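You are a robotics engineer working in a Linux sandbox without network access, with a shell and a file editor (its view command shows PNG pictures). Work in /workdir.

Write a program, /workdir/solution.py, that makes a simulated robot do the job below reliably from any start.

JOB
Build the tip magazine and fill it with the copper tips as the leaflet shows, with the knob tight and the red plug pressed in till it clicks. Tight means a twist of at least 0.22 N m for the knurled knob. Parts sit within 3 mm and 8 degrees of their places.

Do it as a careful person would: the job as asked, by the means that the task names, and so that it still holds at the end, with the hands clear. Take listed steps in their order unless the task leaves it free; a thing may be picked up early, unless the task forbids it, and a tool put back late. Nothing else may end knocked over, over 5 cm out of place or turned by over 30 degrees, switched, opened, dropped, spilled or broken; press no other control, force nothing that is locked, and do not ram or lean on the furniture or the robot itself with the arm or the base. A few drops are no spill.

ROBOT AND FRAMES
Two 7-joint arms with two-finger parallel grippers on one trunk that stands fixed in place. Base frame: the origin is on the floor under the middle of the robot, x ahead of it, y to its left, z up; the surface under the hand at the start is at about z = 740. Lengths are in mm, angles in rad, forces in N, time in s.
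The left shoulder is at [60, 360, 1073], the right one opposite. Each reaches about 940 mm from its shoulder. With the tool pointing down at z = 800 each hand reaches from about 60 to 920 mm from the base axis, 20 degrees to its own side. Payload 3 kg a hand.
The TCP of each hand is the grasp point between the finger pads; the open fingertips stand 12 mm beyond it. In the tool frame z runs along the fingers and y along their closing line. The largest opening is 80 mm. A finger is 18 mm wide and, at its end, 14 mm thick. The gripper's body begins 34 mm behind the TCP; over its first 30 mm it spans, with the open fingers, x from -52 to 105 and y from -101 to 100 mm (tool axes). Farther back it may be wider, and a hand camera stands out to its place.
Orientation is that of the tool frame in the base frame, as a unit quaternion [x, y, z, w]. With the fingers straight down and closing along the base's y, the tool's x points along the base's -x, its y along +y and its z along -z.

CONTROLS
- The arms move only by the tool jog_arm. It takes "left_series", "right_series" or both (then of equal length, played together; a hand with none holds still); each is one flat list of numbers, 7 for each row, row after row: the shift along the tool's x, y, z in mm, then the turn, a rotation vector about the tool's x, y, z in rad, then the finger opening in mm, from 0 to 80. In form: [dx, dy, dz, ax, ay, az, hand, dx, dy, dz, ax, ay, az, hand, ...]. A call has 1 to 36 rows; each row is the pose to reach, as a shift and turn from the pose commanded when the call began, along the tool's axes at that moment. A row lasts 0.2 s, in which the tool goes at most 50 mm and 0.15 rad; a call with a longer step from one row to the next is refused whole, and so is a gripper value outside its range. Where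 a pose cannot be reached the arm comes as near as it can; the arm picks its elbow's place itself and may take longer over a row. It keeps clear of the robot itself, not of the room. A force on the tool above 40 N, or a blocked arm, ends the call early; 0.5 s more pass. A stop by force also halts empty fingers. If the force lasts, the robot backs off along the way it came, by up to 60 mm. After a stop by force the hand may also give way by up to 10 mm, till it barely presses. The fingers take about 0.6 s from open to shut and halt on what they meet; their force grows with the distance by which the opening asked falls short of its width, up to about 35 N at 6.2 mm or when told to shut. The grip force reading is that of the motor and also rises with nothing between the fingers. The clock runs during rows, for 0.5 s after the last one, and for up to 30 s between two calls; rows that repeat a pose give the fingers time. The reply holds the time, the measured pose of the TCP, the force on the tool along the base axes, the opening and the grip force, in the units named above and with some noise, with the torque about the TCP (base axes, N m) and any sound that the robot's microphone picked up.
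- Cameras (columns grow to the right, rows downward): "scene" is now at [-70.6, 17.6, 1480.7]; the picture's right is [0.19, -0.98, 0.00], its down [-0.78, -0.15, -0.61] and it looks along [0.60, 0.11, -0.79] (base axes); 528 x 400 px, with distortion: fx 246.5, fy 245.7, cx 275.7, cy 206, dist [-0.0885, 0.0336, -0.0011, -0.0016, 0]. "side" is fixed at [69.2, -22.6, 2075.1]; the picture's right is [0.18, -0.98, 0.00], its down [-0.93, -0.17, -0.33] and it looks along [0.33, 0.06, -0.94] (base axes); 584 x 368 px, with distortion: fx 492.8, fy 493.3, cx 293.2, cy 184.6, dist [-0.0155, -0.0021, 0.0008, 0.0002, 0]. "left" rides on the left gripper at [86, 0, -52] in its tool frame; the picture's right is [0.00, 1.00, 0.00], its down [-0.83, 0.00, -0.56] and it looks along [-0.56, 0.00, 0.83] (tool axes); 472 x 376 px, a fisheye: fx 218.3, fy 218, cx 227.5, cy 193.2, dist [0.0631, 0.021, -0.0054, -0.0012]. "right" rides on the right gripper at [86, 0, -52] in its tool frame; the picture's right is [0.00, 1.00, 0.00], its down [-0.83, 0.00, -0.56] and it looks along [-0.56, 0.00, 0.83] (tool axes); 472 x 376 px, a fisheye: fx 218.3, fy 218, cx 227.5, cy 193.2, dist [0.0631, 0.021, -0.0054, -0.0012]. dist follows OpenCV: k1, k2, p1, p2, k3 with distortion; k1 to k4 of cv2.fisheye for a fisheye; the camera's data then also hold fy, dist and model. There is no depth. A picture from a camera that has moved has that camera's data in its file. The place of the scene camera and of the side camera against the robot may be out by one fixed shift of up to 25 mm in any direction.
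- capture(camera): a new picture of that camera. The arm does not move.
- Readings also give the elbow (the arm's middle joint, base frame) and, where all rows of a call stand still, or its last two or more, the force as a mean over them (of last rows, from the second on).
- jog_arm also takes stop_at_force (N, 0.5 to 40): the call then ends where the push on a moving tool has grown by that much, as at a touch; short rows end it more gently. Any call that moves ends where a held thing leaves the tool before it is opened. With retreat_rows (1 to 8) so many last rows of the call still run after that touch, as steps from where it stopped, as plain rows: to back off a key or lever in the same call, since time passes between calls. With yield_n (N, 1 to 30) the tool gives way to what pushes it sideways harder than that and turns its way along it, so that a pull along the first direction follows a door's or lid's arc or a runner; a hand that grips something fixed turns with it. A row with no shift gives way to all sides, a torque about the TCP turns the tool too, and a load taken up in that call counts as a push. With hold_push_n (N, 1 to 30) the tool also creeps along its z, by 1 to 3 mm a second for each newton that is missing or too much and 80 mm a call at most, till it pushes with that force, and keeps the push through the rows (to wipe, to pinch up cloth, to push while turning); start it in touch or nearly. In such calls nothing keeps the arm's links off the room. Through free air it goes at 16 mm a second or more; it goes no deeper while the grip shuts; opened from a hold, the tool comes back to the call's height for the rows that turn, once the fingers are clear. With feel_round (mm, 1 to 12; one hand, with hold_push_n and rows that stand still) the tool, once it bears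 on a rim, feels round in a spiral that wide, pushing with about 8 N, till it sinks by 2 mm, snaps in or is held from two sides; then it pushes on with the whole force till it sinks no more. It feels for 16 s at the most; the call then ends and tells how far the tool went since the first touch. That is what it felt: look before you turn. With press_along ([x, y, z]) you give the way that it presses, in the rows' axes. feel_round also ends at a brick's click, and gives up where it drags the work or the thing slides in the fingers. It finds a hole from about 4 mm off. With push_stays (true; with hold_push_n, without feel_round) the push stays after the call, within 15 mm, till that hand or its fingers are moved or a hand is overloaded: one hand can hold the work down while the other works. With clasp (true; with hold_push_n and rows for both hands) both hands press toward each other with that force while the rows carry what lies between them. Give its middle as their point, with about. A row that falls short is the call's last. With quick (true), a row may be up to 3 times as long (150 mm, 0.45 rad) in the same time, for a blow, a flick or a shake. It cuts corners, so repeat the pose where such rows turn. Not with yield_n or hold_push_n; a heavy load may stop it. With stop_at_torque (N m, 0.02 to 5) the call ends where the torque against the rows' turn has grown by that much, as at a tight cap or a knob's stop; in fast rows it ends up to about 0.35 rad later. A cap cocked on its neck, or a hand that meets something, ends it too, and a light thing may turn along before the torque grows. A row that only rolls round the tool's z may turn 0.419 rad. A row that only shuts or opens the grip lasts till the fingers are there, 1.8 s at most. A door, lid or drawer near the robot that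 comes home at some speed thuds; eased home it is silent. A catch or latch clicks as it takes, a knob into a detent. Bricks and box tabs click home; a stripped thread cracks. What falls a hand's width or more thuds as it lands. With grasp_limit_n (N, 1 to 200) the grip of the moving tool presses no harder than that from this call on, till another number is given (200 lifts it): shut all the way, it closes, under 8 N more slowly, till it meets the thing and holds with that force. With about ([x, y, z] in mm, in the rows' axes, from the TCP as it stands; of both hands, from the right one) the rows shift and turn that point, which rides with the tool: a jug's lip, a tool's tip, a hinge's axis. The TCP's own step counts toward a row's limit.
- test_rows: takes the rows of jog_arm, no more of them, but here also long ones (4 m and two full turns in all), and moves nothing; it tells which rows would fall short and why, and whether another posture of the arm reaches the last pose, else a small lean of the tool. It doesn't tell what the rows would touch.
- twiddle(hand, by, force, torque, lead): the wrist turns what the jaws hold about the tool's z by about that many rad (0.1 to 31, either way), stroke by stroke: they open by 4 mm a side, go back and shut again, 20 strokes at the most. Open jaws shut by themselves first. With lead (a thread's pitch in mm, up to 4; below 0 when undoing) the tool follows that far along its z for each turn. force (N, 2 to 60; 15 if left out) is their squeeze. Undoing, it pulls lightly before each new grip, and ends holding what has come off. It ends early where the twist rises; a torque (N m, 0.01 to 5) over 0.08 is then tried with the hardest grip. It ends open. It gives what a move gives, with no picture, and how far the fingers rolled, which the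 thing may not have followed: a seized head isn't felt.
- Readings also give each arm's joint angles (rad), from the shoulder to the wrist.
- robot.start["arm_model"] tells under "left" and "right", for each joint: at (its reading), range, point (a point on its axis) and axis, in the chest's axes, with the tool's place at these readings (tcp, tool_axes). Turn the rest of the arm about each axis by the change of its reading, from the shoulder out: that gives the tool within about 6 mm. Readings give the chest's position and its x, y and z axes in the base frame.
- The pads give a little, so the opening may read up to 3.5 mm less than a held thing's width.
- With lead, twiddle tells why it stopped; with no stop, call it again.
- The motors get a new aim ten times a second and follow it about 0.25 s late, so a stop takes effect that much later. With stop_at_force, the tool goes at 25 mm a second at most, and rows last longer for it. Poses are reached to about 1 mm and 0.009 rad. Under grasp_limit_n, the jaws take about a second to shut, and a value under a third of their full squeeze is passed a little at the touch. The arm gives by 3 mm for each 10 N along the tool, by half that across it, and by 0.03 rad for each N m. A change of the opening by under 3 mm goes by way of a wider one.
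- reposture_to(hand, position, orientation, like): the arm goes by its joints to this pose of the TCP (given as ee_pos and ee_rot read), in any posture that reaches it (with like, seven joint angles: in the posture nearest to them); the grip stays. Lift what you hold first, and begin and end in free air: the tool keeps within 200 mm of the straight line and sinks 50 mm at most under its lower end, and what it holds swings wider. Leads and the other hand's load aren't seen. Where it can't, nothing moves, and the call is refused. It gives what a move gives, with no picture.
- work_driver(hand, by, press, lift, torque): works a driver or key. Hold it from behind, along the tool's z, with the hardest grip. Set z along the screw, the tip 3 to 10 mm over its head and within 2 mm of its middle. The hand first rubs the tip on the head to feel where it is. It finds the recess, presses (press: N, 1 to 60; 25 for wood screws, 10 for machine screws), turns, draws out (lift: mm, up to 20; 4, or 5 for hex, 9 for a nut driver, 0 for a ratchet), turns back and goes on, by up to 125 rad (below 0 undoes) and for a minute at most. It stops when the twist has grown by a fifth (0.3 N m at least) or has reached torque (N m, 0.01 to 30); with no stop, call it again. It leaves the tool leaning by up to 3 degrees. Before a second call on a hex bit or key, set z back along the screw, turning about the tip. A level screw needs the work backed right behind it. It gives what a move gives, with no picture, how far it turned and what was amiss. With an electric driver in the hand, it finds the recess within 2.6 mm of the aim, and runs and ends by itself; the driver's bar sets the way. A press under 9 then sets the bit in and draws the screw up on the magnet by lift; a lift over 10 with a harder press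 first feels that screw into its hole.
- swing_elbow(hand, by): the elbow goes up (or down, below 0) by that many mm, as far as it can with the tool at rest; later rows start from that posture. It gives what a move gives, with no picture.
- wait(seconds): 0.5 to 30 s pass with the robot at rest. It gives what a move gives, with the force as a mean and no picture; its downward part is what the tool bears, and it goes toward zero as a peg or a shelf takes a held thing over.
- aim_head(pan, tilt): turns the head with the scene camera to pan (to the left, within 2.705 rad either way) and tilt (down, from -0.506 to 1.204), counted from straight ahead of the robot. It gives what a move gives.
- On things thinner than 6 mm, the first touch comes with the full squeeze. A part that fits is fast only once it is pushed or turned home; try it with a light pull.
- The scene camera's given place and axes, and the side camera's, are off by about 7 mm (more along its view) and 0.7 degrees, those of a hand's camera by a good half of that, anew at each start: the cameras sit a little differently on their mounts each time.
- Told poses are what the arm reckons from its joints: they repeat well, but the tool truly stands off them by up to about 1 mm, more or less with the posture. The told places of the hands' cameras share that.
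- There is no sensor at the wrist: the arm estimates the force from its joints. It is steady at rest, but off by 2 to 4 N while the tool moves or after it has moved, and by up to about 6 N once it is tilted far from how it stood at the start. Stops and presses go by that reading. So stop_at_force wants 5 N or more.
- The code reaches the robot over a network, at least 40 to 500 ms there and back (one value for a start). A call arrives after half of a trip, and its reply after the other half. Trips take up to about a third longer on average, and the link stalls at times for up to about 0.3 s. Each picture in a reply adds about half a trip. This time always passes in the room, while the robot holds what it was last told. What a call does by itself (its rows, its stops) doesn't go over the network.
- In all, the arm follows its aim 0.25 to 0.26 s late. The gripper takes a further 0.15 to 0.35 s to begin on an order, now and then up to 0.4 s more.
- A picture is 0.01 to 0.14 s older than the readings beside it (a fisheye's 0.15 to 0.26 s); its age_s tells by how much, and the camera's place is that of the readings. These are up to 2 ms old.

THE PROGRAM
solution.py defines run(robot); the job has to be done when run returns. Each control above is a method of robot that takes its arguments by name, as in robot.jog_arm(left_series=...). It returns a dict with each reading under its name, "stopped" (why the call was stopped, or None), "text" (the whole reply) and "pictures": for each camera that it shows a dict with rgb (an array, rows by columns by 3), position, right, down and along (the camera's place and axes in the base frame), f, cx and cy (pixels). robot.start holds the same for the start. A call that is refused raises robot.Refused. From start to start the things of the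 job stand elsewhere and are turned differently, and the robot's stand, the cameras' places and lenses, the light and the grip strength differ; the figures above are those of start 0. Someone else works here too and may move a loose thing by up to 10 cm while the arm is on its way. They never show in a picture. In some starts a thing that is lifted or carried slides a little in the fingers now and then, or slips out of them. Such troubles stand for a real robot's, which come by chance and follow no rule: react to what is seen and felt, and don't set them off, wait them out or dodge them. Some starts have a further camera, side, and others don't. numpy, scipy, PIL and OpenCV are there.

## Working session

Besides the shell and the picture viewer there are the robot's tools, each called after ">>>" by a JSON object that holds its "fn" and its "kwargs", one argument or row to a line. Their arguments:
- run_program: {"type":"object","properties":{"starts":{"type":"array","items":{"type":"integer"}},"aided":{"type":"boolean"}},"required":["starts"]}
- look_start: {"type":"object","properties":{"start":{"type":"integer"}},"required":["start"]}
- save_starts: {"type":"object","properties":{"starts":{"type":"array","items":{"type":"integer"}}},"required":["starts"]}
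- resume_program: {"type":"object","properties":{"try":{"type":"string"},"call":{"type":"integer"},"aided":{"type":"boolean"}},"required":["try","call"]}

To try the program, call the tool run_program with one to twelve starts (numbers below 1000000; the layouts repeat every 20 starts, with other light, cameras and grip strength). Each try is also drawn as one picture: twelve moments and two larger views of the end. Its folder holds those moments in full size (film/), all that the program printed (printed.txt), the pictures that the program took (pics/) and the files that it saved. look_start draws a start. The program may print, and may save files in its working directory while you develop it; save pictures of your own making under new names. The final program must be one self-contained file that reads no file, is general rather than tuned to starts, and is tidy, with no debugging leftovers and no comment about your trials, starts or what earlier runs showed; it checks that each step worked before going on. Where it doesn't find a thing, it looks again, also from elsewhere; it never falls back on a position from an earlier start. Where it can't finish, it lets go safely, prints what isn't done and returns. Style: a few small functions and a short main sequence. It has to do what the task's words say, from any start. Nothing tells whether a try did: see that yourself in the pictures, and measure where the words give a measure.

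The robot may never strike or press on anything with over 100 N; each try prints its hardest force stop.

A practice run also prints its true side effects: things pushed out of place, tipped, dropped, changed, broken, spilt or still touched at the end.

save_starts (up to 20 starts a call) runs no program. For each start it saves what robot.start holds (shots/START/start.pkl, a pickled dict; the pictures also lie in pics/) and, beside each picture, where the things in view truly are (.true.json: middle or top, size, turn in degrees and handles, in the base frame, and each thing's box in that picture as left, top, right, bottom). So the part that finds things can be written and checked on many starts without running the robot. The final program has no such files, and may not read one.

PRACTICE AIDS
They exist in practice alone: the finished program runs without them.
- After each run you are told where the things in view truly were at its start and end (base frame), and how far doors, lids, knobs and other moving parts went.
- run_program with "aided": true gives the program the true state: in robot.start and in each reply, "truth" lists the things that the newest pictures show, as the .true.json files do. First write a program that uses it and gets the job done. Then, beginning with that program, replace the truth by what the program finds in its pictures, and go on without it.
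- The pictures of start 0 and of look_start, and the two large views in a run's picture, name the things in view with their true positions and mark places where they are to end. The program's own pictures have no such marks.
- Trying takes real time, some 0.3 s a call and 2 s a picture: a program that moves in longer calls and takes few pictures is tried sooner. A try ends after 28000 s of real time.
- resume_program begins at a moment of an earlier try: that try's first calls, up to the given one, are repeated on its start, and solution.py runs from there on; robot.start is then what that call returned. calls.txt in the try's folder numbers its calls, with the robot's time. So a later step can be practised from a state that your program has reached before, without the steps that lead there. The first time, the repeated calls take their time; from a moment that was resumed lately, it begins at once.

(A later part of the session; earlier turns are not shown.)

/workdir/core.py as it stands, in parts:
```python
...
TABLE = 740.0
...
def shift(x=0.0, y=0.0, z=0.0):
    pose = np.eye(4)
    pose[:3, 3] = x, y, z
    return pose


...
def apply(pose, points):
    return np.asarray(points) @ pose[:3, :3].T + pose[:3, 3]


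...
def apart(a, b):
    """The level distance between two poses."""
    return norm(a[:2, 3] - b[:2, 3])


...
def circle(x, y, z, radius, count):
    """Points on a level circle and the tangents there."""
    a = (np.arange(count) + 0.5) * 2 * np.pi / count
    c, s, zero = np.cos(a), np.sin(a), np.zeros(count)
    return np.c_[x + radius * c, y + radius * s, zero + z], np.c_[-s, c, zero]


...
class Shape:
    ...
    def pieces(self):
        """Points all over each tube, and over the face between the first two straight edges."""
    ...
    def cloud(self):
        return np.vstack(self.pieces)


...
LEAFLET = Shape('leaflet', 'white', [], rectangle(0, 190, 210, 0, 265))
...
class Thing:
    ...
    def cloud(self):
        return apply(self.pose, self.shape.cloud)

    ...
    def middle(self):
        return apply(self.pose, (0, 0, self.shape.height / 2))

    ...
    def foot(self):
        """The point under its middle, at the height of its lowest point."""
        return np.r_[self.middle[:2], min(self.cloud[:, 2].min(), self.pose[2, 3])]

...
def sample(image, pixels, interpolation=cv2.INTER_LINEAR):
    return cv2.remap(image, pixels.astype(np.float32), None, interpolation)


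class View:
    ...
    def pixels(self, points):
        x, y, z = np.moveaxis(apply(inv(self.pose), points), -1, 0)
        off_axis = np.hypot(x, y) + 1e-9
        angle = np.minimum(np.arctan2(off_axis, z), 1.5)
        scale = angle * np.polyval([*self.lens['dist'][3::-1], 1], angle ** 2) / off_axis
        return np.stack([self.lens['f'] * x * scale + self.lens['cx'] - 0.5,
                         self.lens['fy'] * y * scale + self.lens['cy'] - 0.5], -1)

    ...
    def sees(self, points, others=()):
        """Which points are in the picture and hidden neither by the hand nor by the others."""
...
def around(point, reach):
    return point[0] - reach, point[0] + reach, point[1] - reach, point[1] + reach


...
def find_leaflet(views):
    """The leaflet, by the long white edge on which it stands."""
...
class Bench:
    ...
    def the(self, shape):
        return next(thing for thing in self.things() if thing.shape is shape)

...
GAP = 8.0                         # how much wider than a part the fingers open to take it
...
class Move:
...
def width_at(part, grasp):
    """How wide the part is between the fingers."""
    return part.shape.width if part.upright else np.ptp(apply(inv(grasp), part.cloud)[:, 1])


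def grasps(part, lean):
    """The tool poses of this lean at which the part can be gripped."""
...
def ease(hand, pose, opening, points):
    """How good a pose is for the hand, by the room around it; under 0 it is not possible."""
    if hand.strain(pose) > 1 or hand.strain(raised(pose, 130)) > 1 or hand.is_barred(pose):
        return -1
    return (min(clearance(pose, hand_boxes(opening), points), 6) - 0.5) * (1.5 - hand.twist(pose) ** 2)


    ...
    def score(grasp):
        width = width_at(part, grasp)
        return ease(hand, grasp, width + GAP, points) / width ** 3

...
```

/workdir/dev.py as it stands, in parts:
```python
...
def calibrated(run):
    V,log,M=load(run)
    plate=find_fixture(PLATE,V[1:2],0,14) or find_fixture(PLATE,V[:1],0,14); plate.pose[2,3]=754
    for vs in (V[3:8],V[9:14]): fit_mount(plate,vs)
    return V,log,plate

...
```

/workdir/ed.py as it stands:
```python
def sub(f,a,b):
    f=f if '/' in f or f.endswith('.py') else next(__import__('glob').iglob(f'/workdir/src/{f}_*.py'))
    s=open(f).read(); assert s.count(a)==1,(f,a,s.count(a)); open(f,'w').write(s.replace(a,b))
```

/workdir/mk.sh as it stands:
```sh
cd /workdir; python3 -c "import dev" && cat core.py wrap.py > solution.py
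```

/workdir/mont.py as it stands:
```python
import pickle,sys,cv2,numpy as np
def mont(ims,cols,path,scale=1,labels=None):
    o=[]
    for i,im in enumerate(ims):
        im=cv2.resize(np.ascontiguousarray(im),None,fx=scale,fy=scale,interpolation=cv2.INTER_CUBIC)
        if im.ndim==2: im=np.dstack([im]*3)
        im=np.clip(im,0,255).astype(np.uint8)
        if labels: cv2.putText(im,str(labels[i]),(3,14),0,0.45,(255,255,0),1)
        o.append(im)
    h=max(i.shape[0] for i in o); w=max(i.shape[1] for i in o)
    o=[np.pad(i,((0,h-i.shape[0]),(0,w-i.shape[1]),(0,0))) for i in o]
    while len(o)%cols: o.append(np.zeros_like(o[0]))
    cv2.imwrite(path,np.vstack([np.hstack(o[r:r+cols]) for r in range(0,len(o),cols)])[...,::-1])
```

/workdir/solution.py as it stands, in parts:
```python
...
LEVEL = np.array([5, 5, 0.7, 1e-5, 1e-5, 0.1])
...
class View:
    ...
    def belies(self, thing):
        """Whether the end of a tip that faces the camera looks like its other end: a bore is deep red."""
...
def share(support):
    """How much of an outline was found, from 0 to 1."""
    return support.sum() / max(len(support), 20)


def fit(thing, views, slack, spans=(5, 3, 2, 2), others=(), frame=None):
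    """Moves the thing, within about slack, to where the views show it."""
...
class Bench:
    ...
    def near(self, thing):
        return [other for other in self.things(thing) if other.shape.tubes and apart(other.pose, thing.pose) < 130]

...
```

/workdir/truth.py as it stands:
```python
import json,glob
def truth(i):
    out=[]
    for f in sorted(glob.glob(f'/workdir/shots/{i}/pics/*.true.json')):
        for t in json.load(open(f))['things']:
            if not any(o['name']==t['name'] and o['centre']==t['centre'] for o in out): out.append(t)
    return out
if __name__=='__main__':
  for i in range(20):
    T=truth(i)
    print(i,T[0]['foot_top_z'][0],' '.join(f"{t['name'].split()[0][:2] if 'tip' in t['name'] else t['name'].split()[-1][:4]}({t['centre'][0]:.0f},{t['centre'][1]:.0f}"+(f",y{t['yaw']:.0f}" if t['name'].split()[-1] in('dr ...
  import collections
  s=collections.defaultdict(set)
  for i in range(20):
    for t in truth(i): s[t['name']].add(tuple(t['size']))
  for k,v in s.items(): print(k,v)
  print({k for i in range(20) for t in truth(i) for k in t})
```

```bash
cd /workdir && python3 - <<'E'
from ed import sub
sub('a','''            pieces.append(np.vstack(np.linspace(*(np.linspace(a, b, 36) for a, b in self.lines[:2]), 36)))
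''','''            face = np.linspace(*(np.linspace(a, b, 71) for a, b in self.lines[:2]), 71)
            face += 0.015 * (face - face.mean((0, 1)))
            pieces.append(np.vstack([*face[::2, ::2], face[0], face[-1], face[:, 0], face[:, -1]]))
''')
sub('c','''def around(point, reach):
    return point[0] - reach, point[0] + reach, point[1] - reach, point[1] + reach


''','')
sub('c','''    corners = point + np.array([(0, 0, 0), (12, 0, 0), (-12, 0, 0), (0, 12, 0), (0, -12, 0)])
    showing = [view for view in views if view.sees(corners, others).sum() > 3]
''','''    """The nearest of the views that look down on the place round a point."""
    showing = [view for view in views if (view.eye - point)[2] > 0.38 * norm(view.eye - point)
               and view.sees(circle(*point, 14, 10)[0], others).sum() > 6]
''')
sub('e','.max(initial=TABLE) > thing.foot[2] - 4','.max(initial=0) > thing.foot[2] - 4')
sub('d','apart(pose, bar) < 20 and','apart(pose, bar) < 4 and')
sub('f','''    def score(grasp):
        width = width_at(part, grasp)
        return ease(hand, grasp, width + GAP, points) / width ** 3

    for higher, aside in product((0, 3, 5.5), (0,) if lean else (0, 5, -5)):
        options = [shift(z=higher) @ grasp @ shift(aside) for grasp in grasps(part, lean)]
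        if possible := [grasp for grasp in options if score(grasp) > 0]:
            return sorted(possible, key=score, reverse=True)
    return []
''','''    def score(grasp):
        return ease(hand, grasp, width_at(part, grasp) + GAP, points)

    for least, higher, aside in product((1.5, 0), (0, 3, 5.5), (0,) if lean else (0, 5, -5)):
        options = [shift(z=higher) @ grasp @ shift(aside) for grasp in grasps(part, lean)]
        if possible := [grasp for grasp in options if score(grasp) > least]:
            return sorted(possible, key=lambda grasp: -score(grasp) / width_at(part, grasp) ** 3)
    return []
''')
E
cat t_el.py t_plan.py t_find.py
```

```text
from dev import *
CASES={}
for run in [os.path.basename(d) for a in sys.argv[1:] for d in sorted(glob.glob(f'runs/{a}*'))]:
    V,log,state,N=with_states(run); armed=None
    for w in N:
        if len(w)<2: continue
        if w[1]=='low': at=V[int(w[0])].tool[:3,3]
        if w[1]=='TROUBLE' and 'slipped' in w: armed=int(w[0])
        if armed and w[1] in('stock','found'):
            c=int(w[0]); b=bench_at(run,state,armed); b.forget(at); views=[v for k,v in V.items() if armed<k<=c]; armed=None; CASES[run,c]=b.fixed,b.built,list(b.loose),views
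            n=len(b.loose); core.note=lambda *a:None; t0=time.time(); known=b.built+b.loose; take_stock(b,views,FLOORS)
            T={tuple(t['centre']):t for v in views for t in v.truth or [] if t['name'] in NAME and min(norm(k.middle-t['centre']) for k in known)>(8 if 'cover' not in t['name'] else 18)}
            print(run,c,b.loose[n:],round(time.time()-t0),'TRUE',[(t['name'][:5],t['centre'],t.get('tilt')) for t in T.values()])
            core.note=lambda *a:print('     ',*a[:3])
            for p in b.loose[n:]:
                t0=time.time()
                if not plan(b,[p]): print('      NO PLAN',round(time.time()-t0))
pickle.dump({k:([[(t.shape.name,t.pose) for t in l] for l in c[:3]],c[3]) for k,c in CASES.items()},open('cases.pkl','wb'))
from dev import *
class R: start=pickle.load(open('shots/0/start.pkl','rb'))
PL={0: (577, 70), 1: (577, 170), 2: (627, 20), 3: (577, 70), 4: (677, 20), 5: (577, 20), 6: (577, 20), 7: (577, 170), 8: (627, 20), 9: (577, 20), 10: (577, 70), 11: (677, 170), 12: (577, 70), 13: (577, 170), 14: (627, 20), 15: (577, 70), 16: (577, 170), 17: (627, 70), 18: (577, 20), 19: (577, 70)}
import json
def bench_of(i):
    T=truth(i); b=Bench(R); c=PL.get(i)
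    if c is None: return None
    b.fixed=[Thing(PLATE,shift(*c,754)),Thing(RACK,shift(c[0]-35,c[1]-235,740)),Thing(LEAFLET,shift(c[0]+200,c[1]-50,740))]
    for t in T:
        if t['name']=='leaflet': b.fixed[2].pose=shift(*t['centre'][:2],740)@turn(z=(t['yaw']+90)*DEG)@shift(-95)
        if t['name'] in NAME:
            sh=NAME[t['name']]; th=resting(sh,(*t['centre'][:2],740),(t['yaw']+(90 if sh is COVER else 0))*DEG,t['tilt']*DEG)
            if sh is COVER: th.pose=th.pose@shift(-12.5)
            b.loose.append(th)
    if i==11: b.fixed[2].pose=shift(968,89,740)@turn(z=-8*DEG)@shift(-95)
    return b

def simulate(b,drop=None):
    out=[]; core.note=lambda *a:out.append(a[1][:2]+a[2][0].upper())
    for n,sh in enumerate(ORDER):
        if drop and drop[0]==n: drop[1](b,sh); out.append('DROP')
        for k in range(9):
            m=plan(b,[p for p in b.loose if p.shape is sh])
            if not m: return out+['FAIL',str([p for p in b.loose if p.shape is sh])]
            m.part.pose=m.goal
            if m.base: b.loose.remove(m.part); b.built.append(m.part); break
            p=m.part; tl=min((r[1]*DEG for r in sh.rests),key=lambda t:abs(t-tilt(p.pose))); p.pose=resting(sh,(*p.middle[:2],740),bearing(p.pose[:,2 if 0<tl<3 else 0]),tl).pose
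        else: return out+['LOOP']
    return out
if __name__=='__main__':
  for i in map(int,sys.argv[1:]):
    t0=time.time(); print(i,' '.join(simulate(bench_of(i))).replace('se',''),round(time.time()-t0,1))
from dev import *
for r in sys.argv[1:]:
    t0=time.time()
    V,p,T=survey_views(r); rack=find_fixture(RACK,V,18); lf=find_leaflet(V)
    print(r,p.pose[:3,3],rack and (rack.pose[:3,3]-p.pose[:3,3],round(bearing(rack.pose[:,0])/DEG)),apply(lf.pose,(95,0,0)),bearing(lf.pose[:,0])/DEG-90,[(t['name'][:5],t['centre'],t['yaw'],t['size'][::2]) for t in T if t['name'] not in NAME],round(time.time()-t0,1))
    for sh in(BUSH,DRUM,LARGE,COVER,KNOB,PLUG):
        t0=time.time(); o=[]
        for t in find_parts(sh,V,BENCH):
            b,e=versus(t,T); good=norm(e)<4 and NAME[b['name']] is t.shape and abs(tilt(t.pose)/DEG-b['tilt'])<10
            o.append(f'{t.quality:.2f}'+(f'({e[0]:.1f},{e[1]:.1f})' if good else f'X{t.middle[:2].round()}' if t.quality>.3 else 'x')+(f'T{tilt(t.pose)/DEG:.0f},{bearing(t.pose[:,2])/DEG:.0f}' if good and b['tilt'] else ''))
        print('  ',sh.name,' '.join(o),f'{time.time()-t0:.1f}s')
```

```bash
cd /workdir && (python3 t_plan.py 1 10 11 16 18 > v/plan.txt &) ; python3 t_el.py 014 013 | cut -c1-200; cat v/plan.txt; ls shots | tr '\n' ' '; ls shots/0 shots/0/pics
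```

```text
014_start12 195 [cover q0.69 [560.  218.5 754.8] t6 b91] 6 TRUE [('amber', [570.0, 226.0, 754.0], 7)]
      plan seat_move left
014_start12 227 [knob q0.84 [584.   98.2 805.6] t19 b75] 11 TRUE [('knurl', [584.0, 98.0, 805.0], 19)]
      plan seat_move left
014_start12 261 [red plug q0.64 [516.6 309.7 751.7] t117 b-117] 2 TRUE [('dust ', [517.0, 308.0, 752.0], 117)]
      plan flip_move left
014_start13 48 [bronze bush q0.44 [576.6 170.2 772. ] t1] 2 TRUE [('bronz', [578.0, 171.0, 772.0], 0)]
      plan seat_move left
014_start13 110 [large tip q0.48 [579.4  42.1 749.5] t91 b108] 11 TRUE [('large', [580.0, 43.0, 750.0], 90)]
      plan shift_move left
014_start13 140 [large tip q0.35 [572.3  69.1 749.7] t90 b170] 13 TRUE [('large', [572.0, 66.0, 750.0], 90), ('large', [587.0, 32.0, 750.0], 90)]
      plan shift_move right
014_start13 182 [large tip q0.64 [477.  -16.  749.5] t89 b-146, large tip q0.53 [574.3  70.1 746.6] t90 b-30] 8 TRUE [('large', [572.0, 66.0, 750.0], 90), ('large', [477.0, -16.0, 750.0], 90)]
      plan shift_move right
      NO PLAN 2
014_start14 63 [] 7 TRUE [('magaz', [594.0, 90.0, 770.0], 180)]
014_start15 48 [bronze bush q0.48 [538.1  72.7 771.7] t1] 2 TRUE [('bronz', [537.0, 73.0, 772.0], 0)]
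      plan seat_move left
014_start15 77 [drum q0.65 [564.9 123.  801.1] t37 b112] 7 TRUE [('magaz', [564.0, 124.0, 801.0], 37)]
      plan seat_move left
014_start15 146 [large tip q0.63 [654.8 -90.4 755. ] t179 b0] 14 TRUE [('small', [677.0, -83.0, 748.0], 90), ('large', [654.0, -90.0, 753.0], 180)]
      plan flip_move right
014_start15 248 [small tip q0.64 [ 567.5 -103.5  761.6] t137 b144] 6 TRUE [('small', [567.0, -103.0, 761.0], 136)]
      plan flip_move right
014_start15 358 [cover q0.70 [669.6 143.  766.7] t13 b-14] 8 TRUE [('amber', [681.0, 146.0, 764.0], 14)]
      plan seat_move left
014_start15 386 [knob q0.69 [763.8 -63.8 772.1] t143 b171] 8 TRUE [('knurl', [535.0, 129.0, 771.0], 90)]
      plan flip_move right
014_start3 61 [drum q0.62 [584.6 149.4 769.9] t0] 7 TRUE [('magaz', [586.0, 148.0, 770.0], 0), ('large', [604.0, 250.0, 750.0], 90)]
      plan seat_move left
014_start3 87 [large tip q0.62 [602.1 250.7 749.7] t90 b79] 11 TRUE [('large', [604.0, 250.0, 750.0], 90), ('large', [535.0, 70.0, 772.0], 0)]
      plan flip_move left
014_start3 259 [knob q0.84 [589.8  25.  800.4] t5 b-70] 14 TRUE [('knurl', [591.0, 24.0, 800.0], 5)]
      plan seat_move left
014_start3 291 [red plug q0.53 [606.8  91.7 803.7] t1] 2 TRUE [('dust ', [608.0, 91.0, 804.0], 0)]
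      plan seat_move left
013_start12 183 [cover q0.70 [595.1 185.3 758.1] t9 b91] 7 TRUE [('amber', [607.0, 190.0, 757.0], 10)]
      plan seat_move left
013_start2 77 [large tip q0.72 [611.1  34.8 779.7] t125 b-128] 8 TRUE [('large', [610.0, 34.0, 778.0], 125)]
      plan shift_move left
013_start2 127 [large tip q0.66 [674.9 -65.8 764.7] t89 b116] 11 TRUE [('large', [673.0, -66.0, 764.0], 89)]
      plan shift_move right
013_start2 183 [large tip q0.83 [560.5 -19.1 764.1] t92 b-180] 11 TRUE [('large', [560.0, -18.0, 764.0], 92), ('small', [408.0, -90.0, 748.0], 90)]
      plan flip_move right
013_start3 61 [drum q0.63 [602.6 121.5 800.6] t36 b64] 7 TRUE [('magaz', [604.0, 121.0, 800.0], 36)]
      plan seat_move left
013_start5 88 [large tip q0.77 [ 455.8 -197.7  754.5] t179 b52] 5 TRUE [('large', [456.0, -198.0, 753.0], 180)]
      plan flip_move right
013_start5 178 [small tip q0.70 [608.  -58.1 762.1] t102 b-67] 14 TRUE [('small', [608.0, -58.0, 762.0], 90)]
      plan flip_move right
013_start5 219 [small tip q0.31 [555.2  12.8 766.5] t49 b-103] 6 TRUE [('small', [556.0, 12.0, 771.0], 40)]
      NO PLAN 2
013_start5 270 [small tip q0.44 [590.7  40.5 770.9] t136 b160] 7 TRUE [('small', [589.0, 41.0, 767.0], 90)]
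      NO PLAN 2
013_start6 48 [bronze bush q0.48 [547.8  14.  771.6] t1] 2 TRUE [('bronz', [548.0, 14.0, 772.0], 0)]
      plan seat_move left
013_start6 234 [red plug q0.48 [554.8  44.  804. ] t1] 2 TRUE [('dust ', [555.0, 44.0, 804.0], 0)]
      plan seat_move left
1 L R L R R shL flL L R L L R L L L 3.9
10 L L R R R shR flR R R L L R L R L 3.7
11 L L L L L L L L L shR L shL L L R 4.1
16 L L L L R flL R L R L L L R R 2.9
18 L L R R R shR flL R R R R R L L L 3.5
0 1 10 11 12 13 14 15 16 17 18 19 2 3 4 5 6 7 8 9 shots/0:
pics
start.pkl

shots/0/pics:
000_left.json
000_left.png
000_left.true.json
000_right.json
000_right.png
000_right.true.json
000_scene.json
000_scene.png
000_scene.true.json
000_side.json
000_side.png
000_side.true.json
```

```bash
cd /workdir && python3 - <<'E'
from ed import sub
sub('e','''    points = bench.cloud()
    distances = norm(points[:, :2] - thing.middle[:2], axis=1)
''','''    points = bench.cloud(but=bench.the(LEAFLET))
    distances = norm(points[:, :2] - thing.middle[:2], axis=1)
''')
E
cat > t5.py <<'E'
from dev import *
ims=[];lab=[]
for run in ['009_start1','009_start10','009_start11','009_start16','009_start18','012_start12','012_start2','012_start5','012_start6','012_start7','012_start9','014_start13']:
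    V,log,plate=calibrated(run); lf=find_leaflet(V[:14])
    u,v=np.meshgrid(np.linspace(215,-215,430),np.linspace(1.02,-.02,330))
    P=apply(lf.pose,np.stack([190*v,u,265*v],-1))
    best=max(V[:14],key=lambda w:w.sees(P[::20,::20].reshape(-1,3)).mean()**3/norm(w.eye-P.mean((0,1))))
    ims.append(sample(best.lens['rgb'],best.pixels(P),cv2.INTER_CUBIC)); lab.append(run)
mont(ims,4,'v/a.png',labels=lab)
E
python3 t5.py
```

```text
Traceback (most recent call last):
  File "/workdir/t5.py", line 4, in <module>
    V,log,plate=calibrated(run); lf=find_leaflet(V[:14])
                ~~~~~~~~~~^^^^^
  File "/workdir/dev.py", line 55, in calibrated
    for vs in (V[3:8],V[9:14]): fit_mount(plate,vs)
                                ~~~~~~~~~^^^^^^^^^^
  File "/workdir/core.py", line 467, in fit_mount
    start, mount = plate.pose, views[0].mount
                               ~~~~~^^^
IndexError: list index out of range
```

View /workdir/v/a.png

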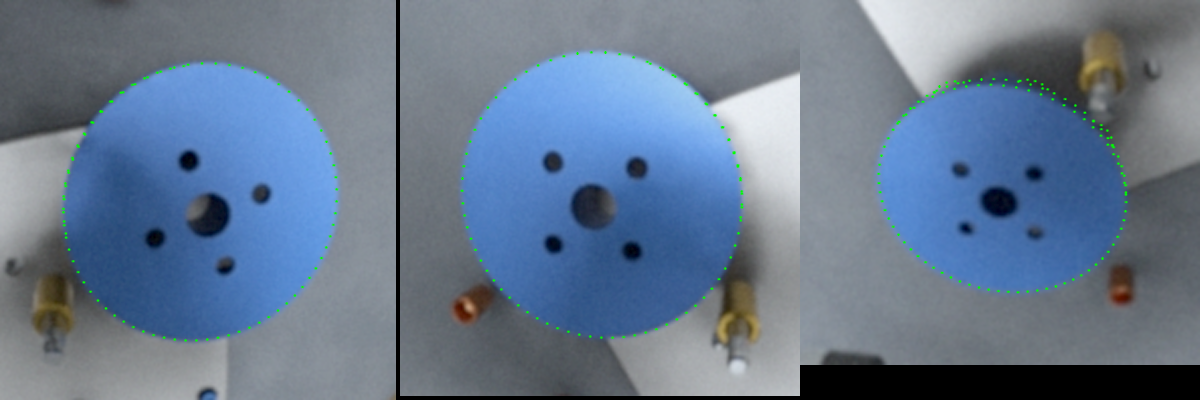

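```bash
cd /workdir && sed -i "s/\['009_start1','009_start10','009_start11','009_start16','009_start18',/['010_start1','010_start11','010_start16','014_start14','014_start15',/" t5.py && python3 t5.py
```

```text
(no output)
```

View /workdir/v/a.png

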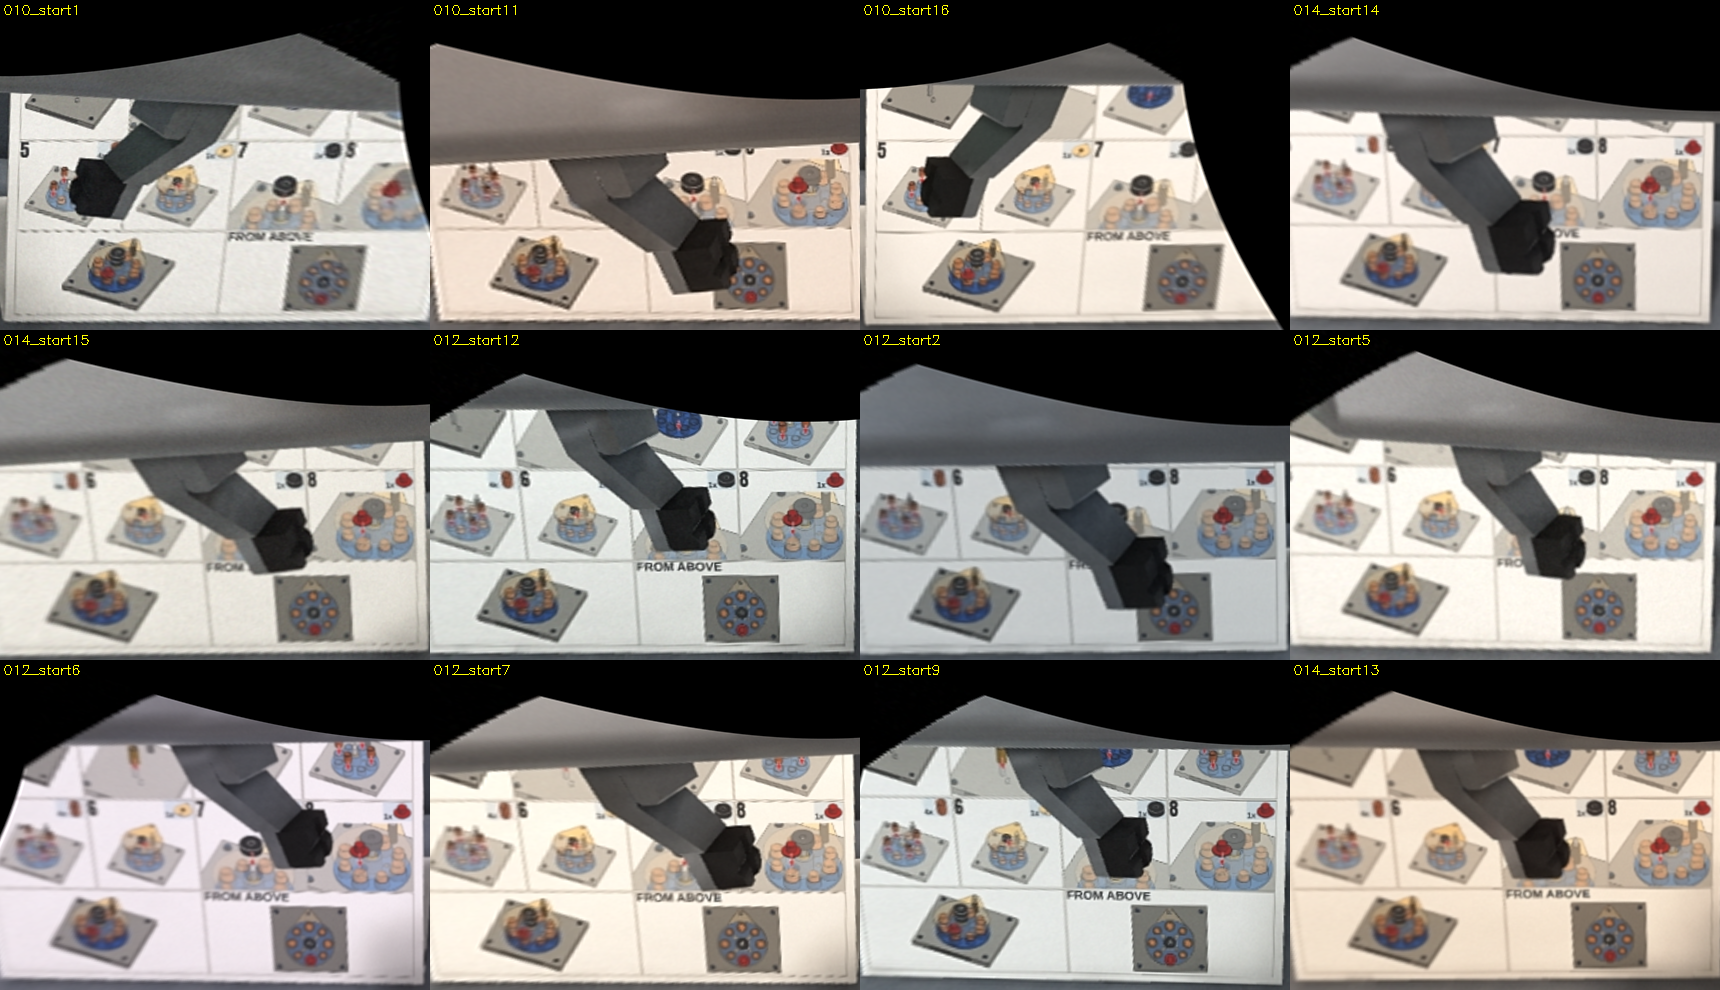

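```bash
cd /workdir && python3 - <<'E'
from ed import sub
sub('g','''    part.quality = share(fit(part, views, LEVEL, (8, 5, 3, 2), bench.near(part)))
''','''    support = fit(part, views, LEVEL, (8, 5, 3, 2), bench.near(part))
    part.quality = share(support) * np.mean([not view.belies(part) for view in views])
''')
E
sh mk.sh && grep -c DROP solution.py
```

```text
0
```

>>> {"fn": "run_program", "kwargs": {
  "starts": [101,104,108,110,111,116,117,118,119]
}}

```text
start 101: the program ran to its end; ended at 765 s after 243 calls; force stops 0; side effects: none; picture: runs/015_start101/film.png
truly, at the start (base frame, mm): bronze bush middle [648.0, 39.0, 758.0], turned 125.0 degrees; magazine drum middle [339.0, 289.0, 756.0], turned 150.0 degrees; large copper tip middle [395.0, 70.0, 753.0], turned -40.0 degrees; small copper tip middle [432.0, -169.0, 752.0], turned -104.0 degrees; large copper tip middle [537.0, 58.0, 750.0], turned 176.0 degrees; small copper tip middle [406.0, 122.0, 752.0], turned -118.0 degrees; large copper tip middle [688.0, -59.0, 753.0], turned -1.0 degrees; small copper tip middle [457.0, 183.0, 752.0], turned -141.0 degrees; large copper tip middle [627.0, -26.0, 753.0], turned -93.0 degrees; small copper tip middle [636.0, -175.0, 752.0], turned 17.0 degrees; amber magazine cover middle [592.0, 423.0, 748.0], turned 37.0 degrees; knurled knob middle [454.0, 30.0, 749.0], turned -14.0 degrees; dust plug middle [708.0, 76.0, 750.0], turned -20.0 degrees; leaflet middle [878.0, 212.0, 873.0], turned -80.0 degrees
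truly, at the end (base frame, mm): bronze bush middle [578.0, 170.0, 772.0], turned 124.0 degrees; magazine drum middle [579.0, 170.0, 770.0], turned 89.0 degrees; large copper tip middle [536.0, 171.0, 772.0], turned -2.0 degrees; small copper tip middle [608.0, 139.0, 771.0], turned -121.0 degrees; large copper tip middle [622.0, 169.0, 772.0], turned -20.0 degrees; small copper tip middle [547.0, 141.0, 771.0], turned -88.0 degrees; large copper tip middle [580.0, 214.0, 772.0], turned 16.0 degrees; small copper tip middle [610.0, 200.0, 771.0], turned -128.0 degrees; large copper tip middle [578.0, 128.0, 772.0], turned -77.0 degrees; small copper tip middle [549.0, 201.0, 771.0], turned -2.0 degrees; amber magazine cover middle [591.0, 171.0, 798.0], turned -90.0 degrees; knurled knob middle [578.0, 170.0, 815.0], turned -30.0 degrees; dust plug middle [535.0, 171.0, 799.0], turned 9.0 degrees
The magazine is built and filled, the knob is tight and the plug has clicked in.

start 104: the program ran to its end; ended at 612 s after 211 calls; force stops 0; side effects: none; picture: runs/015_start104/film.png
truly, at the start (base frame, mm): bronze bush middle [540.0, -18.0, 758.0], turned 160.0 degrees; magazine drum middle [547.0, 201.0, 756.0], turned -38.0 degrees; large copper tip middle [734.0, -148.0, 753.0], turned 41.0 degrees; small copper tip middle [804.0, -97.0, 752.0], turned 95.0 degrees; large copper tip middle [667.0, -359.0, 753.0], turned 29.0 degrees; small copper tip middle [697.0, -207.0, 752.0], turned 136.0 degrees; large copper tip middle [682.0, -91.0, 753.0], turned 47.0 degrees; small copper tip middle [425.0, -190.0, 752.0], turned 33.0 degrees; large copper tip middle [734.0, -266.0, 753.0], turned -106.0 degrees; small copper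 tip middle [740.0, -311.0, 752.0], turned -100.0 degrees; amber magazine cover middle [732.0, 246.0, 748.0], turned 33.0 degrees; knurled knob middle [475.0, -180.0, 749.0], turned 169.0 degrees; dust plug middle [522.0, -89.0, 750.0], turned -153.0 degrees; leaflet middle [956.0, -17.0, 873.0], turned -93.0 degrees
truly, at the end (base frame, mm): bronze bush middle [678.0, 20.0, 772.0], turned 157.0 degrees; magazine drum middle [678.0, 20.0, 770.0], turned 0.0 degrees; large copper tip middle [722.0, 20.0, 772.0], turned 31.0 degrees; small copper tip middle [708.0, -11.0, 771.0], turned 97.0 degrees; large copper tip middle [636.0, 21.0, 772.0], turned 37.0 degrees; small copper tip middle [648.0, -10.0, 771.0], turned 87.0 degrees; large copper tip middle [679.0, -22.0, 772.0], turned 34.0 degrees; small copper tip middle [648.0, 51.0, 771.0], turned 37.0 degrees; large copper tip middle [679.0, 63.0, 772.0], turned -79.0 degrees; small copper tip middle [709.0, 51.0, 771.0], turned -16.0 degrees; amber magazine cover middle [691.0, 20.0, 798.0], turned -90.0 degrees; knurled knob middle [678.0, 20.0, 815.0], turned 137.0 degrees; dust plug middle [635.0, 20.0, 799.0], turned 166.0 degrees
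The magazine is built and filled, the knob is tight and the plug has clicked in.

start 108: the program ran to its end; ended at 595 s after 213 calls; force stops 0; side effects: none; picture: runs/015_start108/film.png
truly, at the start (base frame, mm): bronze bush middle [764.0, 119.0, 758.0], turned 1.0 degrees; magazine drum middle [470.0, 154.0, 756.0], turned 126.0 degrees; large copper tip middle [516.0, -248.0, 753.0], turned 161.0 degrees; small copper tip middle [647.0, -336.0, 752.0], turned 172.0 degrees; large copper tip middle [498.0, -109.0, 753.0], turned -62.0 degrees; small copper tip middle [495.0, -163.0, 752.0], turned 119.0 degrees; large copper tip middle [676.0, -199.0, 753.0], turned -15.0 degrees; small copper tip middle [731.0, -356.0, 752.0], turned 96.0 degrees; large copper tip middle [680.0, -152.0, 753.0], turned 61.0 degrees; small copper tip middle [443.0, -213.0, 752.0], turned 108.0 degrees; amber magazine cover middle [738.0, 252.0, 748.0], turned 0.0 degrees; knurled knob middle [736.0, -277.0, 749.0], turned 9.0 degrees; dust plug middle [762.0, -15.0, 750.0], turned -74.0 degrees
truly, at the end (base frame, mm): bronze bush middle [628.0, 20.0, 772.0], turned -19.0 degrees; magazine drum middle [628.0, 21.0, 770.0], turned 90.0 degrees; large copper tip middle [585.0, 21.0, 772.0], turned 167.0 degrees; small copper tip middle [659.0, 52.0, 771.0], turned -114.0 degrees; large copper tip middle [629.0, -22.0, 772.0], turned -51.0 degrees; small copper tip middle [659.0, -9.0, 771.0], turned 102.0 degrees; large copper tip middle [628.0, 64.0, 772.0], turned 4.0 degrees; small copper tip middle [598.0, -11.0, 771.0], turned -148.0 degrees; large copper tip middle [672.0, 22.0, 772.0], turned 54.0 degrees; small copper tip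 middle [598.0, 51.0, 771.0], turned 91.0 degrees; amber magazine cover middle [641.0, 20.0, 798.0], turned -89.0 degrees; knurled knob middle [628.0, 20.0, 815.0], turned 12.0 degrees; dust plug middle [585.0, 19.0, 799.0], turned -53.0 degrees
The magazine is built and filled, the knob is tight and the plug has clicked in.

start 110: the program ran to its end; ended at 664 s after 242 calls; force stops 0; side effects: none; picture: runs/015_start110/film.png
truly, at the start (base frame, mm): bronze bush middle [569.0, 241.0, 758.0], turned -9.0 degrees; magazine drum middle [438.0, 273.0, 756.0], turned -5.0 degrees; large copper tip middle [474.0, -67.0, 753.0], turned -175.0 degrees; small copper tip middle [438.0, 109.0, 752.0], turned -33.0 degrees; large copper tip middle [715.0, -26.0, 753.0], turned -135.0 degrees; small copper tip middle [409.0, 14.0, 752.0], turned -108.0 degrees; large copper tip middle [577.0, -46.0, 750.0], turned -84.0 degrees; small copper tip middle [432.0, -185.0, 752.0], turned -124.0 degrees; large copper tip middle [630.0, -137.0, 753.0], turned 90.0 degrees; small copper tip middle [672.0, -141.0, 752.0], turned 62.0 degrees; amber magazine cover middle [583.0, 349.0, 748.0], turned -3.0 degrees; knurled knob middle [742.0, -199.0, 749.0], turned 146.0 degrees; dust plug middle [727.0, 113.0, 750.0], turned 174.0 degrees; leaflet middle [885.0, 94.0, 873.0], turned -94.0 degrees
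truly, at the end (base frame, mm): bronze bush middle [578.0, 70.0, 772.0], turned -20.0 degrees; magazine drum middle [578.0, 71.0, 770.0], turned 0.0 degrees; large copper tip middle [578.0, 28.0, 772.0], turned 165.0 degrees; small copper tip middle [549.0, 101.0, 771.0], turned -89.0 degrees; large copper tip middle [579.0, 114.0, 772.0], turned -104.0 degrees; small copper tip middle [547.0, 41.0, 771.0], turned -65.0 degrees; large copper tip middle [622.0, 70.0, 772.0], turned 34.0 degrees; small copper tip middle [609.0, 40.0, 771.0], turned -139.0 degrees; large copper tip middle [536.0, 71.0, 772.0], turned 88.0 degrees; small copper tip middle [609.0, 100.0, 771.0], turned 117.0 degrees; amber magazine cover middle [591.0, 70.0, 798.0], turned -90.0 degrees; knurled knob middle [578.0, 70.0, 815.0], turned 93.0 degrees; dust plug middle [535.0, 70.0, 799.0], turned 163.0 degrees
The magazine is built and filled, the knob is tight and the plug has clicked in.

start 111: the program ran to its end; ended at 736 s after 260 calls; force stops 0; side effects: none; picture: runs/015_start111/film.png
truly, at the start (base frame, mm): bronze bush middle [540.0, 264.0, 758.0], turned -100.0 degrees; magazine drum middle [645.0, 463.0, 756.0], turned -79.0 degrees; large copper tip middle [549.0, 204.0, 753.0], turned -163.0 degrees; small copper tip middle [734.0, 18.0, 752.0], turned -135.0 degrees; large copper tip middle [817.0, 241.0, 753.0], turned 77.0 degrees; small copper tip middle [575.0, 156.0, 752.0], turned 32.0 degrees; large copper tip middle [492.0, -21.0, 753.0], turned 177.0 degrees; small copper tip middle [723.0, -65.0, 752.0], turned -154.0 degrees; large copper tip middle [597.0, -228.0, 753.0], turned 155.0 degrees; small copper tip middle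 [773.0, -93.0, 752.0], turned 89.0 degrees; amber magazine cover middle [928.0, 423.0, 748.0], turned 125.0 degrees; knurled knob middle [682.0, 42.0, 749.0], turned 10.0 degrees; dust plug middle [722.0, -256.0, 750.0], turned 41.0 degrees
truly, at the end (base frame, mm): bronze bush middle [678.0, 170.0, 772.0], turned -97.0 degrees; magazine drum middle [679.0, 170.0, 770.0], turned -90.0 degrees; large copper tip middle [636.0, 170.0, 772.0], turned -155.0 degrees; small copper tip middle [648.0, 200.0, 771.0], turned 159.0 degrees; large copper tip middle [722.0, 170.0, 772.0], turned 94.0 degrees; small copper tip middle [649.0, 139.0, 771.0], turned 15.0 degrees; large copper tip middle [679.0, 213.0, 772.0], turned -156.0 degrees; small copper tip middle [710.0, 200.0, 771.0], turned -121.0 degrees; large copper tip middle [679.0, 126.0, 772.0], turned -175.0 degrees; small copper tip middle [709.0, 139.0, 771.0], turned 72.0 degrees; amber magazine cover middle [691.0, 170.0, 798.0], turned -90.0 degrees; knurled knob middle [678.0, 170.0, 815.0], turned -10.0 degrees; dust plug middle [636.0, 170.0, 799.0], turned 31.0 degrees
Trying again, since a part slipped out of the fingers.
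Trying again, since the large tip is not where it was.
The magazine is built and filled, the knob is tight and the plug has clicked in.

start 116: the program ran to its end; ended at 612 s after 226 calls; force stops 0; side effects: none; picture: runs/015_start116/film.png
truly, at the start (base frame, mm): bronze bush middle [511.0, 328.0, 758.0], turned 151.0 degrees; magazine drum middle [412.0, 455.0, 756.0], turned 38.0 degrees; large copper tip middle [628.0, 27.0, 753.0], turned 35.0 degrees; small copper tip middle [389.0, 55.0, 752.0], turned 40.0 degrees; large copper tip middle [746.0, -97.0, 753.0], turned 74.0 degrees; small copper tip middle [727.0, 23.0, 752.0], turned 165.0 degrees; large copper tip middle [577.0, -188.0, 750.0], turned 56.0 degrees; small copper tip middle [423.0, 220.0, 752.0], turned 71.0 degrees; large copper tip middle [408.0, 175.0, 753.0], turned 21.0 degrees; small copper tip middle [412.0, -146.0, 752.0], turned -2.0 degrees; amber magazine cover middle [648.0, 382.0, 748.0], turned -30.0 degrees; knurled knob middle [407.0, -12.0, 749.0], turned -143.0 degrees; dust plug middle [478.0, -241.0, 750.0], turned -122.0 degrees; leaflet middle [862.0, 207.0, 873.0], turned -89.0 degrees
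truly, at the end (base frame, mm): bronze bush middle [578.0, 170.0, 772.0], turned 131.0 degrees; magazine drum middle [578.0, 170.0, 770.0], turned 1.0 degrees; large copper tip middle [578.0, 213.0, 772.0], turned 57.0 degrees; small copper tip middle [548.0, 200.0, 771.0], turned 6.0 degrees; large copper tip middle [579.0, 127.0, 772.0], turned 104.0 degrees; small copper tip middle [609.0, 140.0, 771.0], turned 70.0 degrees; large copper tip middle [621.0, 171.0, 772.0], turned -98.0 degrees; small copper tip middle [609.0, 200.0, 771.0], turned 79.0 degrees; large copper tip middle [536.0, 169.0, 772.0], turned 44.0 degrees; small copper tip middle [548.0, 139.0, 771.0], turned 43.0 degrees; amber magazine cover middle [590.0, 170.0, 798.0], turned -90.0 degrees; knurled knob middle [578.0, 170.0, 815.0], turned -164.0 degrees; dust plug middle [535.0, 169.0, 799.0], turned -41.0 degrees
The magazine is built and filled, the knob is tight and the plug has clicked in.

start 117: the program ran to its end; ended at 627 s after 226 calls; force stops 0; side effects: none; picture: runs/015_start117/film.png
truly, at the start (base frame, mm): bronze bush middle [512.0, -38.0, 758.0], turned -121.0 degrees; magazine drum middle [549.0, 416.0, 756.0], turned 114.0 degrees; large copper tip middle [429.0, 16.0, 753.0], turned 175.0 degrees; small copper tip middle [688.0, 187.0, 752.0], turned -162.0 degrees; large copper tip middle [458.0, 74.0, 753.0], turned -166.0 degrees; small copper tip middle [538.0, 106.0, 752.0], turned -123.0 degrees; large copper tip middle [686.0, -142.0, 753.0], turned -137.0 degrees; small copper tip middle [693.0, -104.0, 752.0], turned -104.0 degrees; large copper tip middle [766.0, 70.0, 753.0], turned 139.0 degrees; small copper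 tip middle [717.0, -322.0, 752.0], turned 154.0 degrees; amber magazine cover middle [729.0, 361.0, 748.0], turned -85.0 degrees; knurled knob middle [756.0, -198.0, 749.0], turned 131.0 degrees; dust plug middle [526.0, -121.0, 750.0], turned 45.0 degrees
truly, at the end (base frame, mm): bronze bush middle [628.0, 70.0, 772.0], turned -122.0 degrees; magazine drum middle [628.0, 69.0, 770.0], turned 90.0 degrees; large copper tip middle [629.0, 112.0, 772.0], turned -165.0 degrees; small copper tip middle [598.0, 100.0, 771.0], turned 134.0 degrees; large copper tip middle [586.0, 69.0, 772.0], turned -134.0 degrees; small copper tip middle [598.0, 39.0, 771.0], turned 179.0 degrees; large copper tip middle [628.0, 27.0, 772.0], turned -120.0 degrees; small copper tip middle [658.0, 99.0, 771.0], turned -11.0 degrees; large copper tip middle [671.0, 69.0, 772.0], turned 148.0 degrees; small copper tip middle [658.0, 39.0, 771.0], turned 180.0 degrees; amber magazine cover middle [641.0, 69.0, 798.0], turned -90.0 degrees; knurled knob middle [628.0, 70.0, 815.0], turned 109.0 degrees; dust plug middle [585.0, 69.0, 799.0], turned 65.0 degrees
Trying again, since the cover is not where it was.
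The magazine is built and filled, the knob is tight and the plug has clicked in.

start 118: the program ran to its end; ended at 2422 s after 829 calls; force stops 0; side effects: none; picture: runs/015_start118/film.png
truly, at the start (base frame, mm): bronze bush middle [559.0, 219.0, 758.0], turned -162.0 degrees; magazine drum middle [445.0, 237.0, 756.0], turned 1.0 degrees; large copper tip middle [524.0, -90.0, 750.0], turned -170.0 degrees; small copper tip middle [684.0, -107.0, 752.0], turned 87.0 degrees; large copper tip middle [572.0, -394.0, 753.0], turned 39.0 degrees; small copper tip middle [635.0, -212.0, 752.0], turned 25.0 degrees; large copper tip middle [471.0, -65.0, 753.0], turned -74.0 degrees; small copper tip middle [444.0, -184.0, 752.0], turned -128.0 degrees; large copper tip middle [689.0, -275.0, 753.0], turned -39.0 degrees; small copper tip middle [473.0, -313.0, 752.0], turned 127.0 degrees; amber magazine cover middle [688.0, 274.0, 748.0], turned 1.0 degrees; knurled knob middle [376.0, 55.0, 749.0], turned 95.0 degrees; dust plug middle [554.0, 148.0, 750.0], turned 8.0 degrees; leaflet middle [868.0, 68.0, 873.0], turned -92.0 degrees
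truly, at the end (base frame, mm): bronze bush middle [578.0, 20.0, 772.0], turned 171.0 degrees; magazine drum middle [578.0, 21.0, 770.0], turned 1.0 degrees; large copper tip middle [577.0, 65.0, 772.0], turned -115.0 degrees; small copper tip middle [684.0, -107.0, 752.0], turned 87.0 degrees; large copper tip middle [572.0, -394.0, 753.0], turned 39.0 degrees; small copper tip middle [635.0, -212.0, 752.0], turned 25.0 degrees; large copper tip middle [579.0, -21.0, 772.0], turned -58.0 degrees; small copper tip middle [444.0, -184.0, 752.0], turned -128.0 degrees; large copper tip middle [535.0, 21.0, 772.0], turned -40.0 degrees; small copper tip middle [473.0, -313.0, 752.0], turned 127.0 degrees; amber magazine cover middle [688.0, 274.0, 748.0], turned 1.0 degrees; knurled knob middle [376.0, 55.0, 749.0], turned 95.0 degrees; dust plug middle [554.0, 148.0, 750.0], turned 8.0 degrees
Trying again, since no large tip can be taken.
Trying again, since no large tip can be taken.
Trying again, since no large tip can be taken.
Trying again, since no large tip can be taken.
Trying again, since no large tip can be taken.
Trying again, since no large tip can be taken.
Trying again, since no large tip can be taken.
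Trying again, since no large tip can be taken.
Trying again, since no large tip can be taken.
Trying again, since no large tip can be taken.
Trying again, since no large tip can be taken.
Trying again, since no large tip can be taken.
Trying again, since no large tip can be taken.
Trying again, since no large tip can be taken.
Stopped, since the large tip could not be put in. Not fitted: large tip, small tip, small tip, small tip, small tip, cover, knob, red plug

start 119: the program ran to its end; ended at 720 s after 241 calls; force stops 0; side effects: none; picture: runs/015_start119/film.png
truly, at the start (base frame, mm): bronze bush middle [457.0, 203.0, 758.0], turned -150.0 degrees; magazine drum middle [517.0, 443.0, 756.0], turned -30.0 degrees; large copper tip middle [695.0, -24.0, 753.0], turned -82.0 degrees; small copper tip middle [399.0, 76.0, 752.0], turned -119.0 degrees; large copper tip middle [558.0, -44.0, 753.0], turned 141.0 degrees; small copper tip middle [592.0, -252.0, 752.0], turned 115.0 degrees; large copper tip middle [437.0, -182.0, 753.0], turned 65.0 degrees; small copper tip middle [397.0, -304.0, 752.0], turned -141.0 degrees; large copper tip middle [518.0, -299.0, 753.0], turned 15.0 degrees; small copper tip middle [464.0, -58.0, 752.0], turned -152.0 degrees; amber magazine cover middle [743.0, 340.0, 748.0], turned -179.0 degrees; knurled knob middle [448.0, 110.0, 749.0], turned -67.0 degrees; dust plug middle [681.0, -116.0, 750.0], turned 161.0 degrees; leaflet middle [871.0, -22.0, 873.0], turned -101.0 degrees; steel parts dish middle [888.0, 530.0, 761.0], turned -90.0 degrees; clipboard middle [888.0, -410.0, 749.0], turned -82.0 degrees
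truly, at the end (base frame, mm): bronze bush middle [578.0, 70.0, 772.0], turned -144.0 degrees; magazine drum middle [578.0, 71.0, 770.0], turned -90.0 degrees; large copper tip middle [622.0, 71.0, 772.0], turned -120.0 degrees; small copper tip middle [609.0, 101.0, 771.0], turned -72.0 degrees; large copper tip middle [578.0, 114.0, 772.0], turned 139.0 degrees; small copper tip middle [548.0, 100.0, 771.0], turned 19.0 degrees; large copper tip middle [579.0, 28.0, 772.0], turned 73.0 degrees; small copper tip middle [549.0, 40.0, 771.0], turned -87.0 degrees; large copper tip middle [536.0, 71.0, 772.0], turned 7.0 degrees; small copper tip middle [609.0, 40.0, 771.0], turned -159.0 degrees; amber magazine cover middle [591.0, 70.0, 798.0], turned -90.0 degrees; knurled knob middle [578.0, 70.0, 815.0], turned -125.0 degrees; dust plug middle [535.0, 70.0, 799.0], turned 154.0 degrees
Trying again, since the large tip is not between the fingers.
Trying again, since a part slipped out of the fingers.
The magazine is built and filled, the knob is tight and the plug has clicked in.
```

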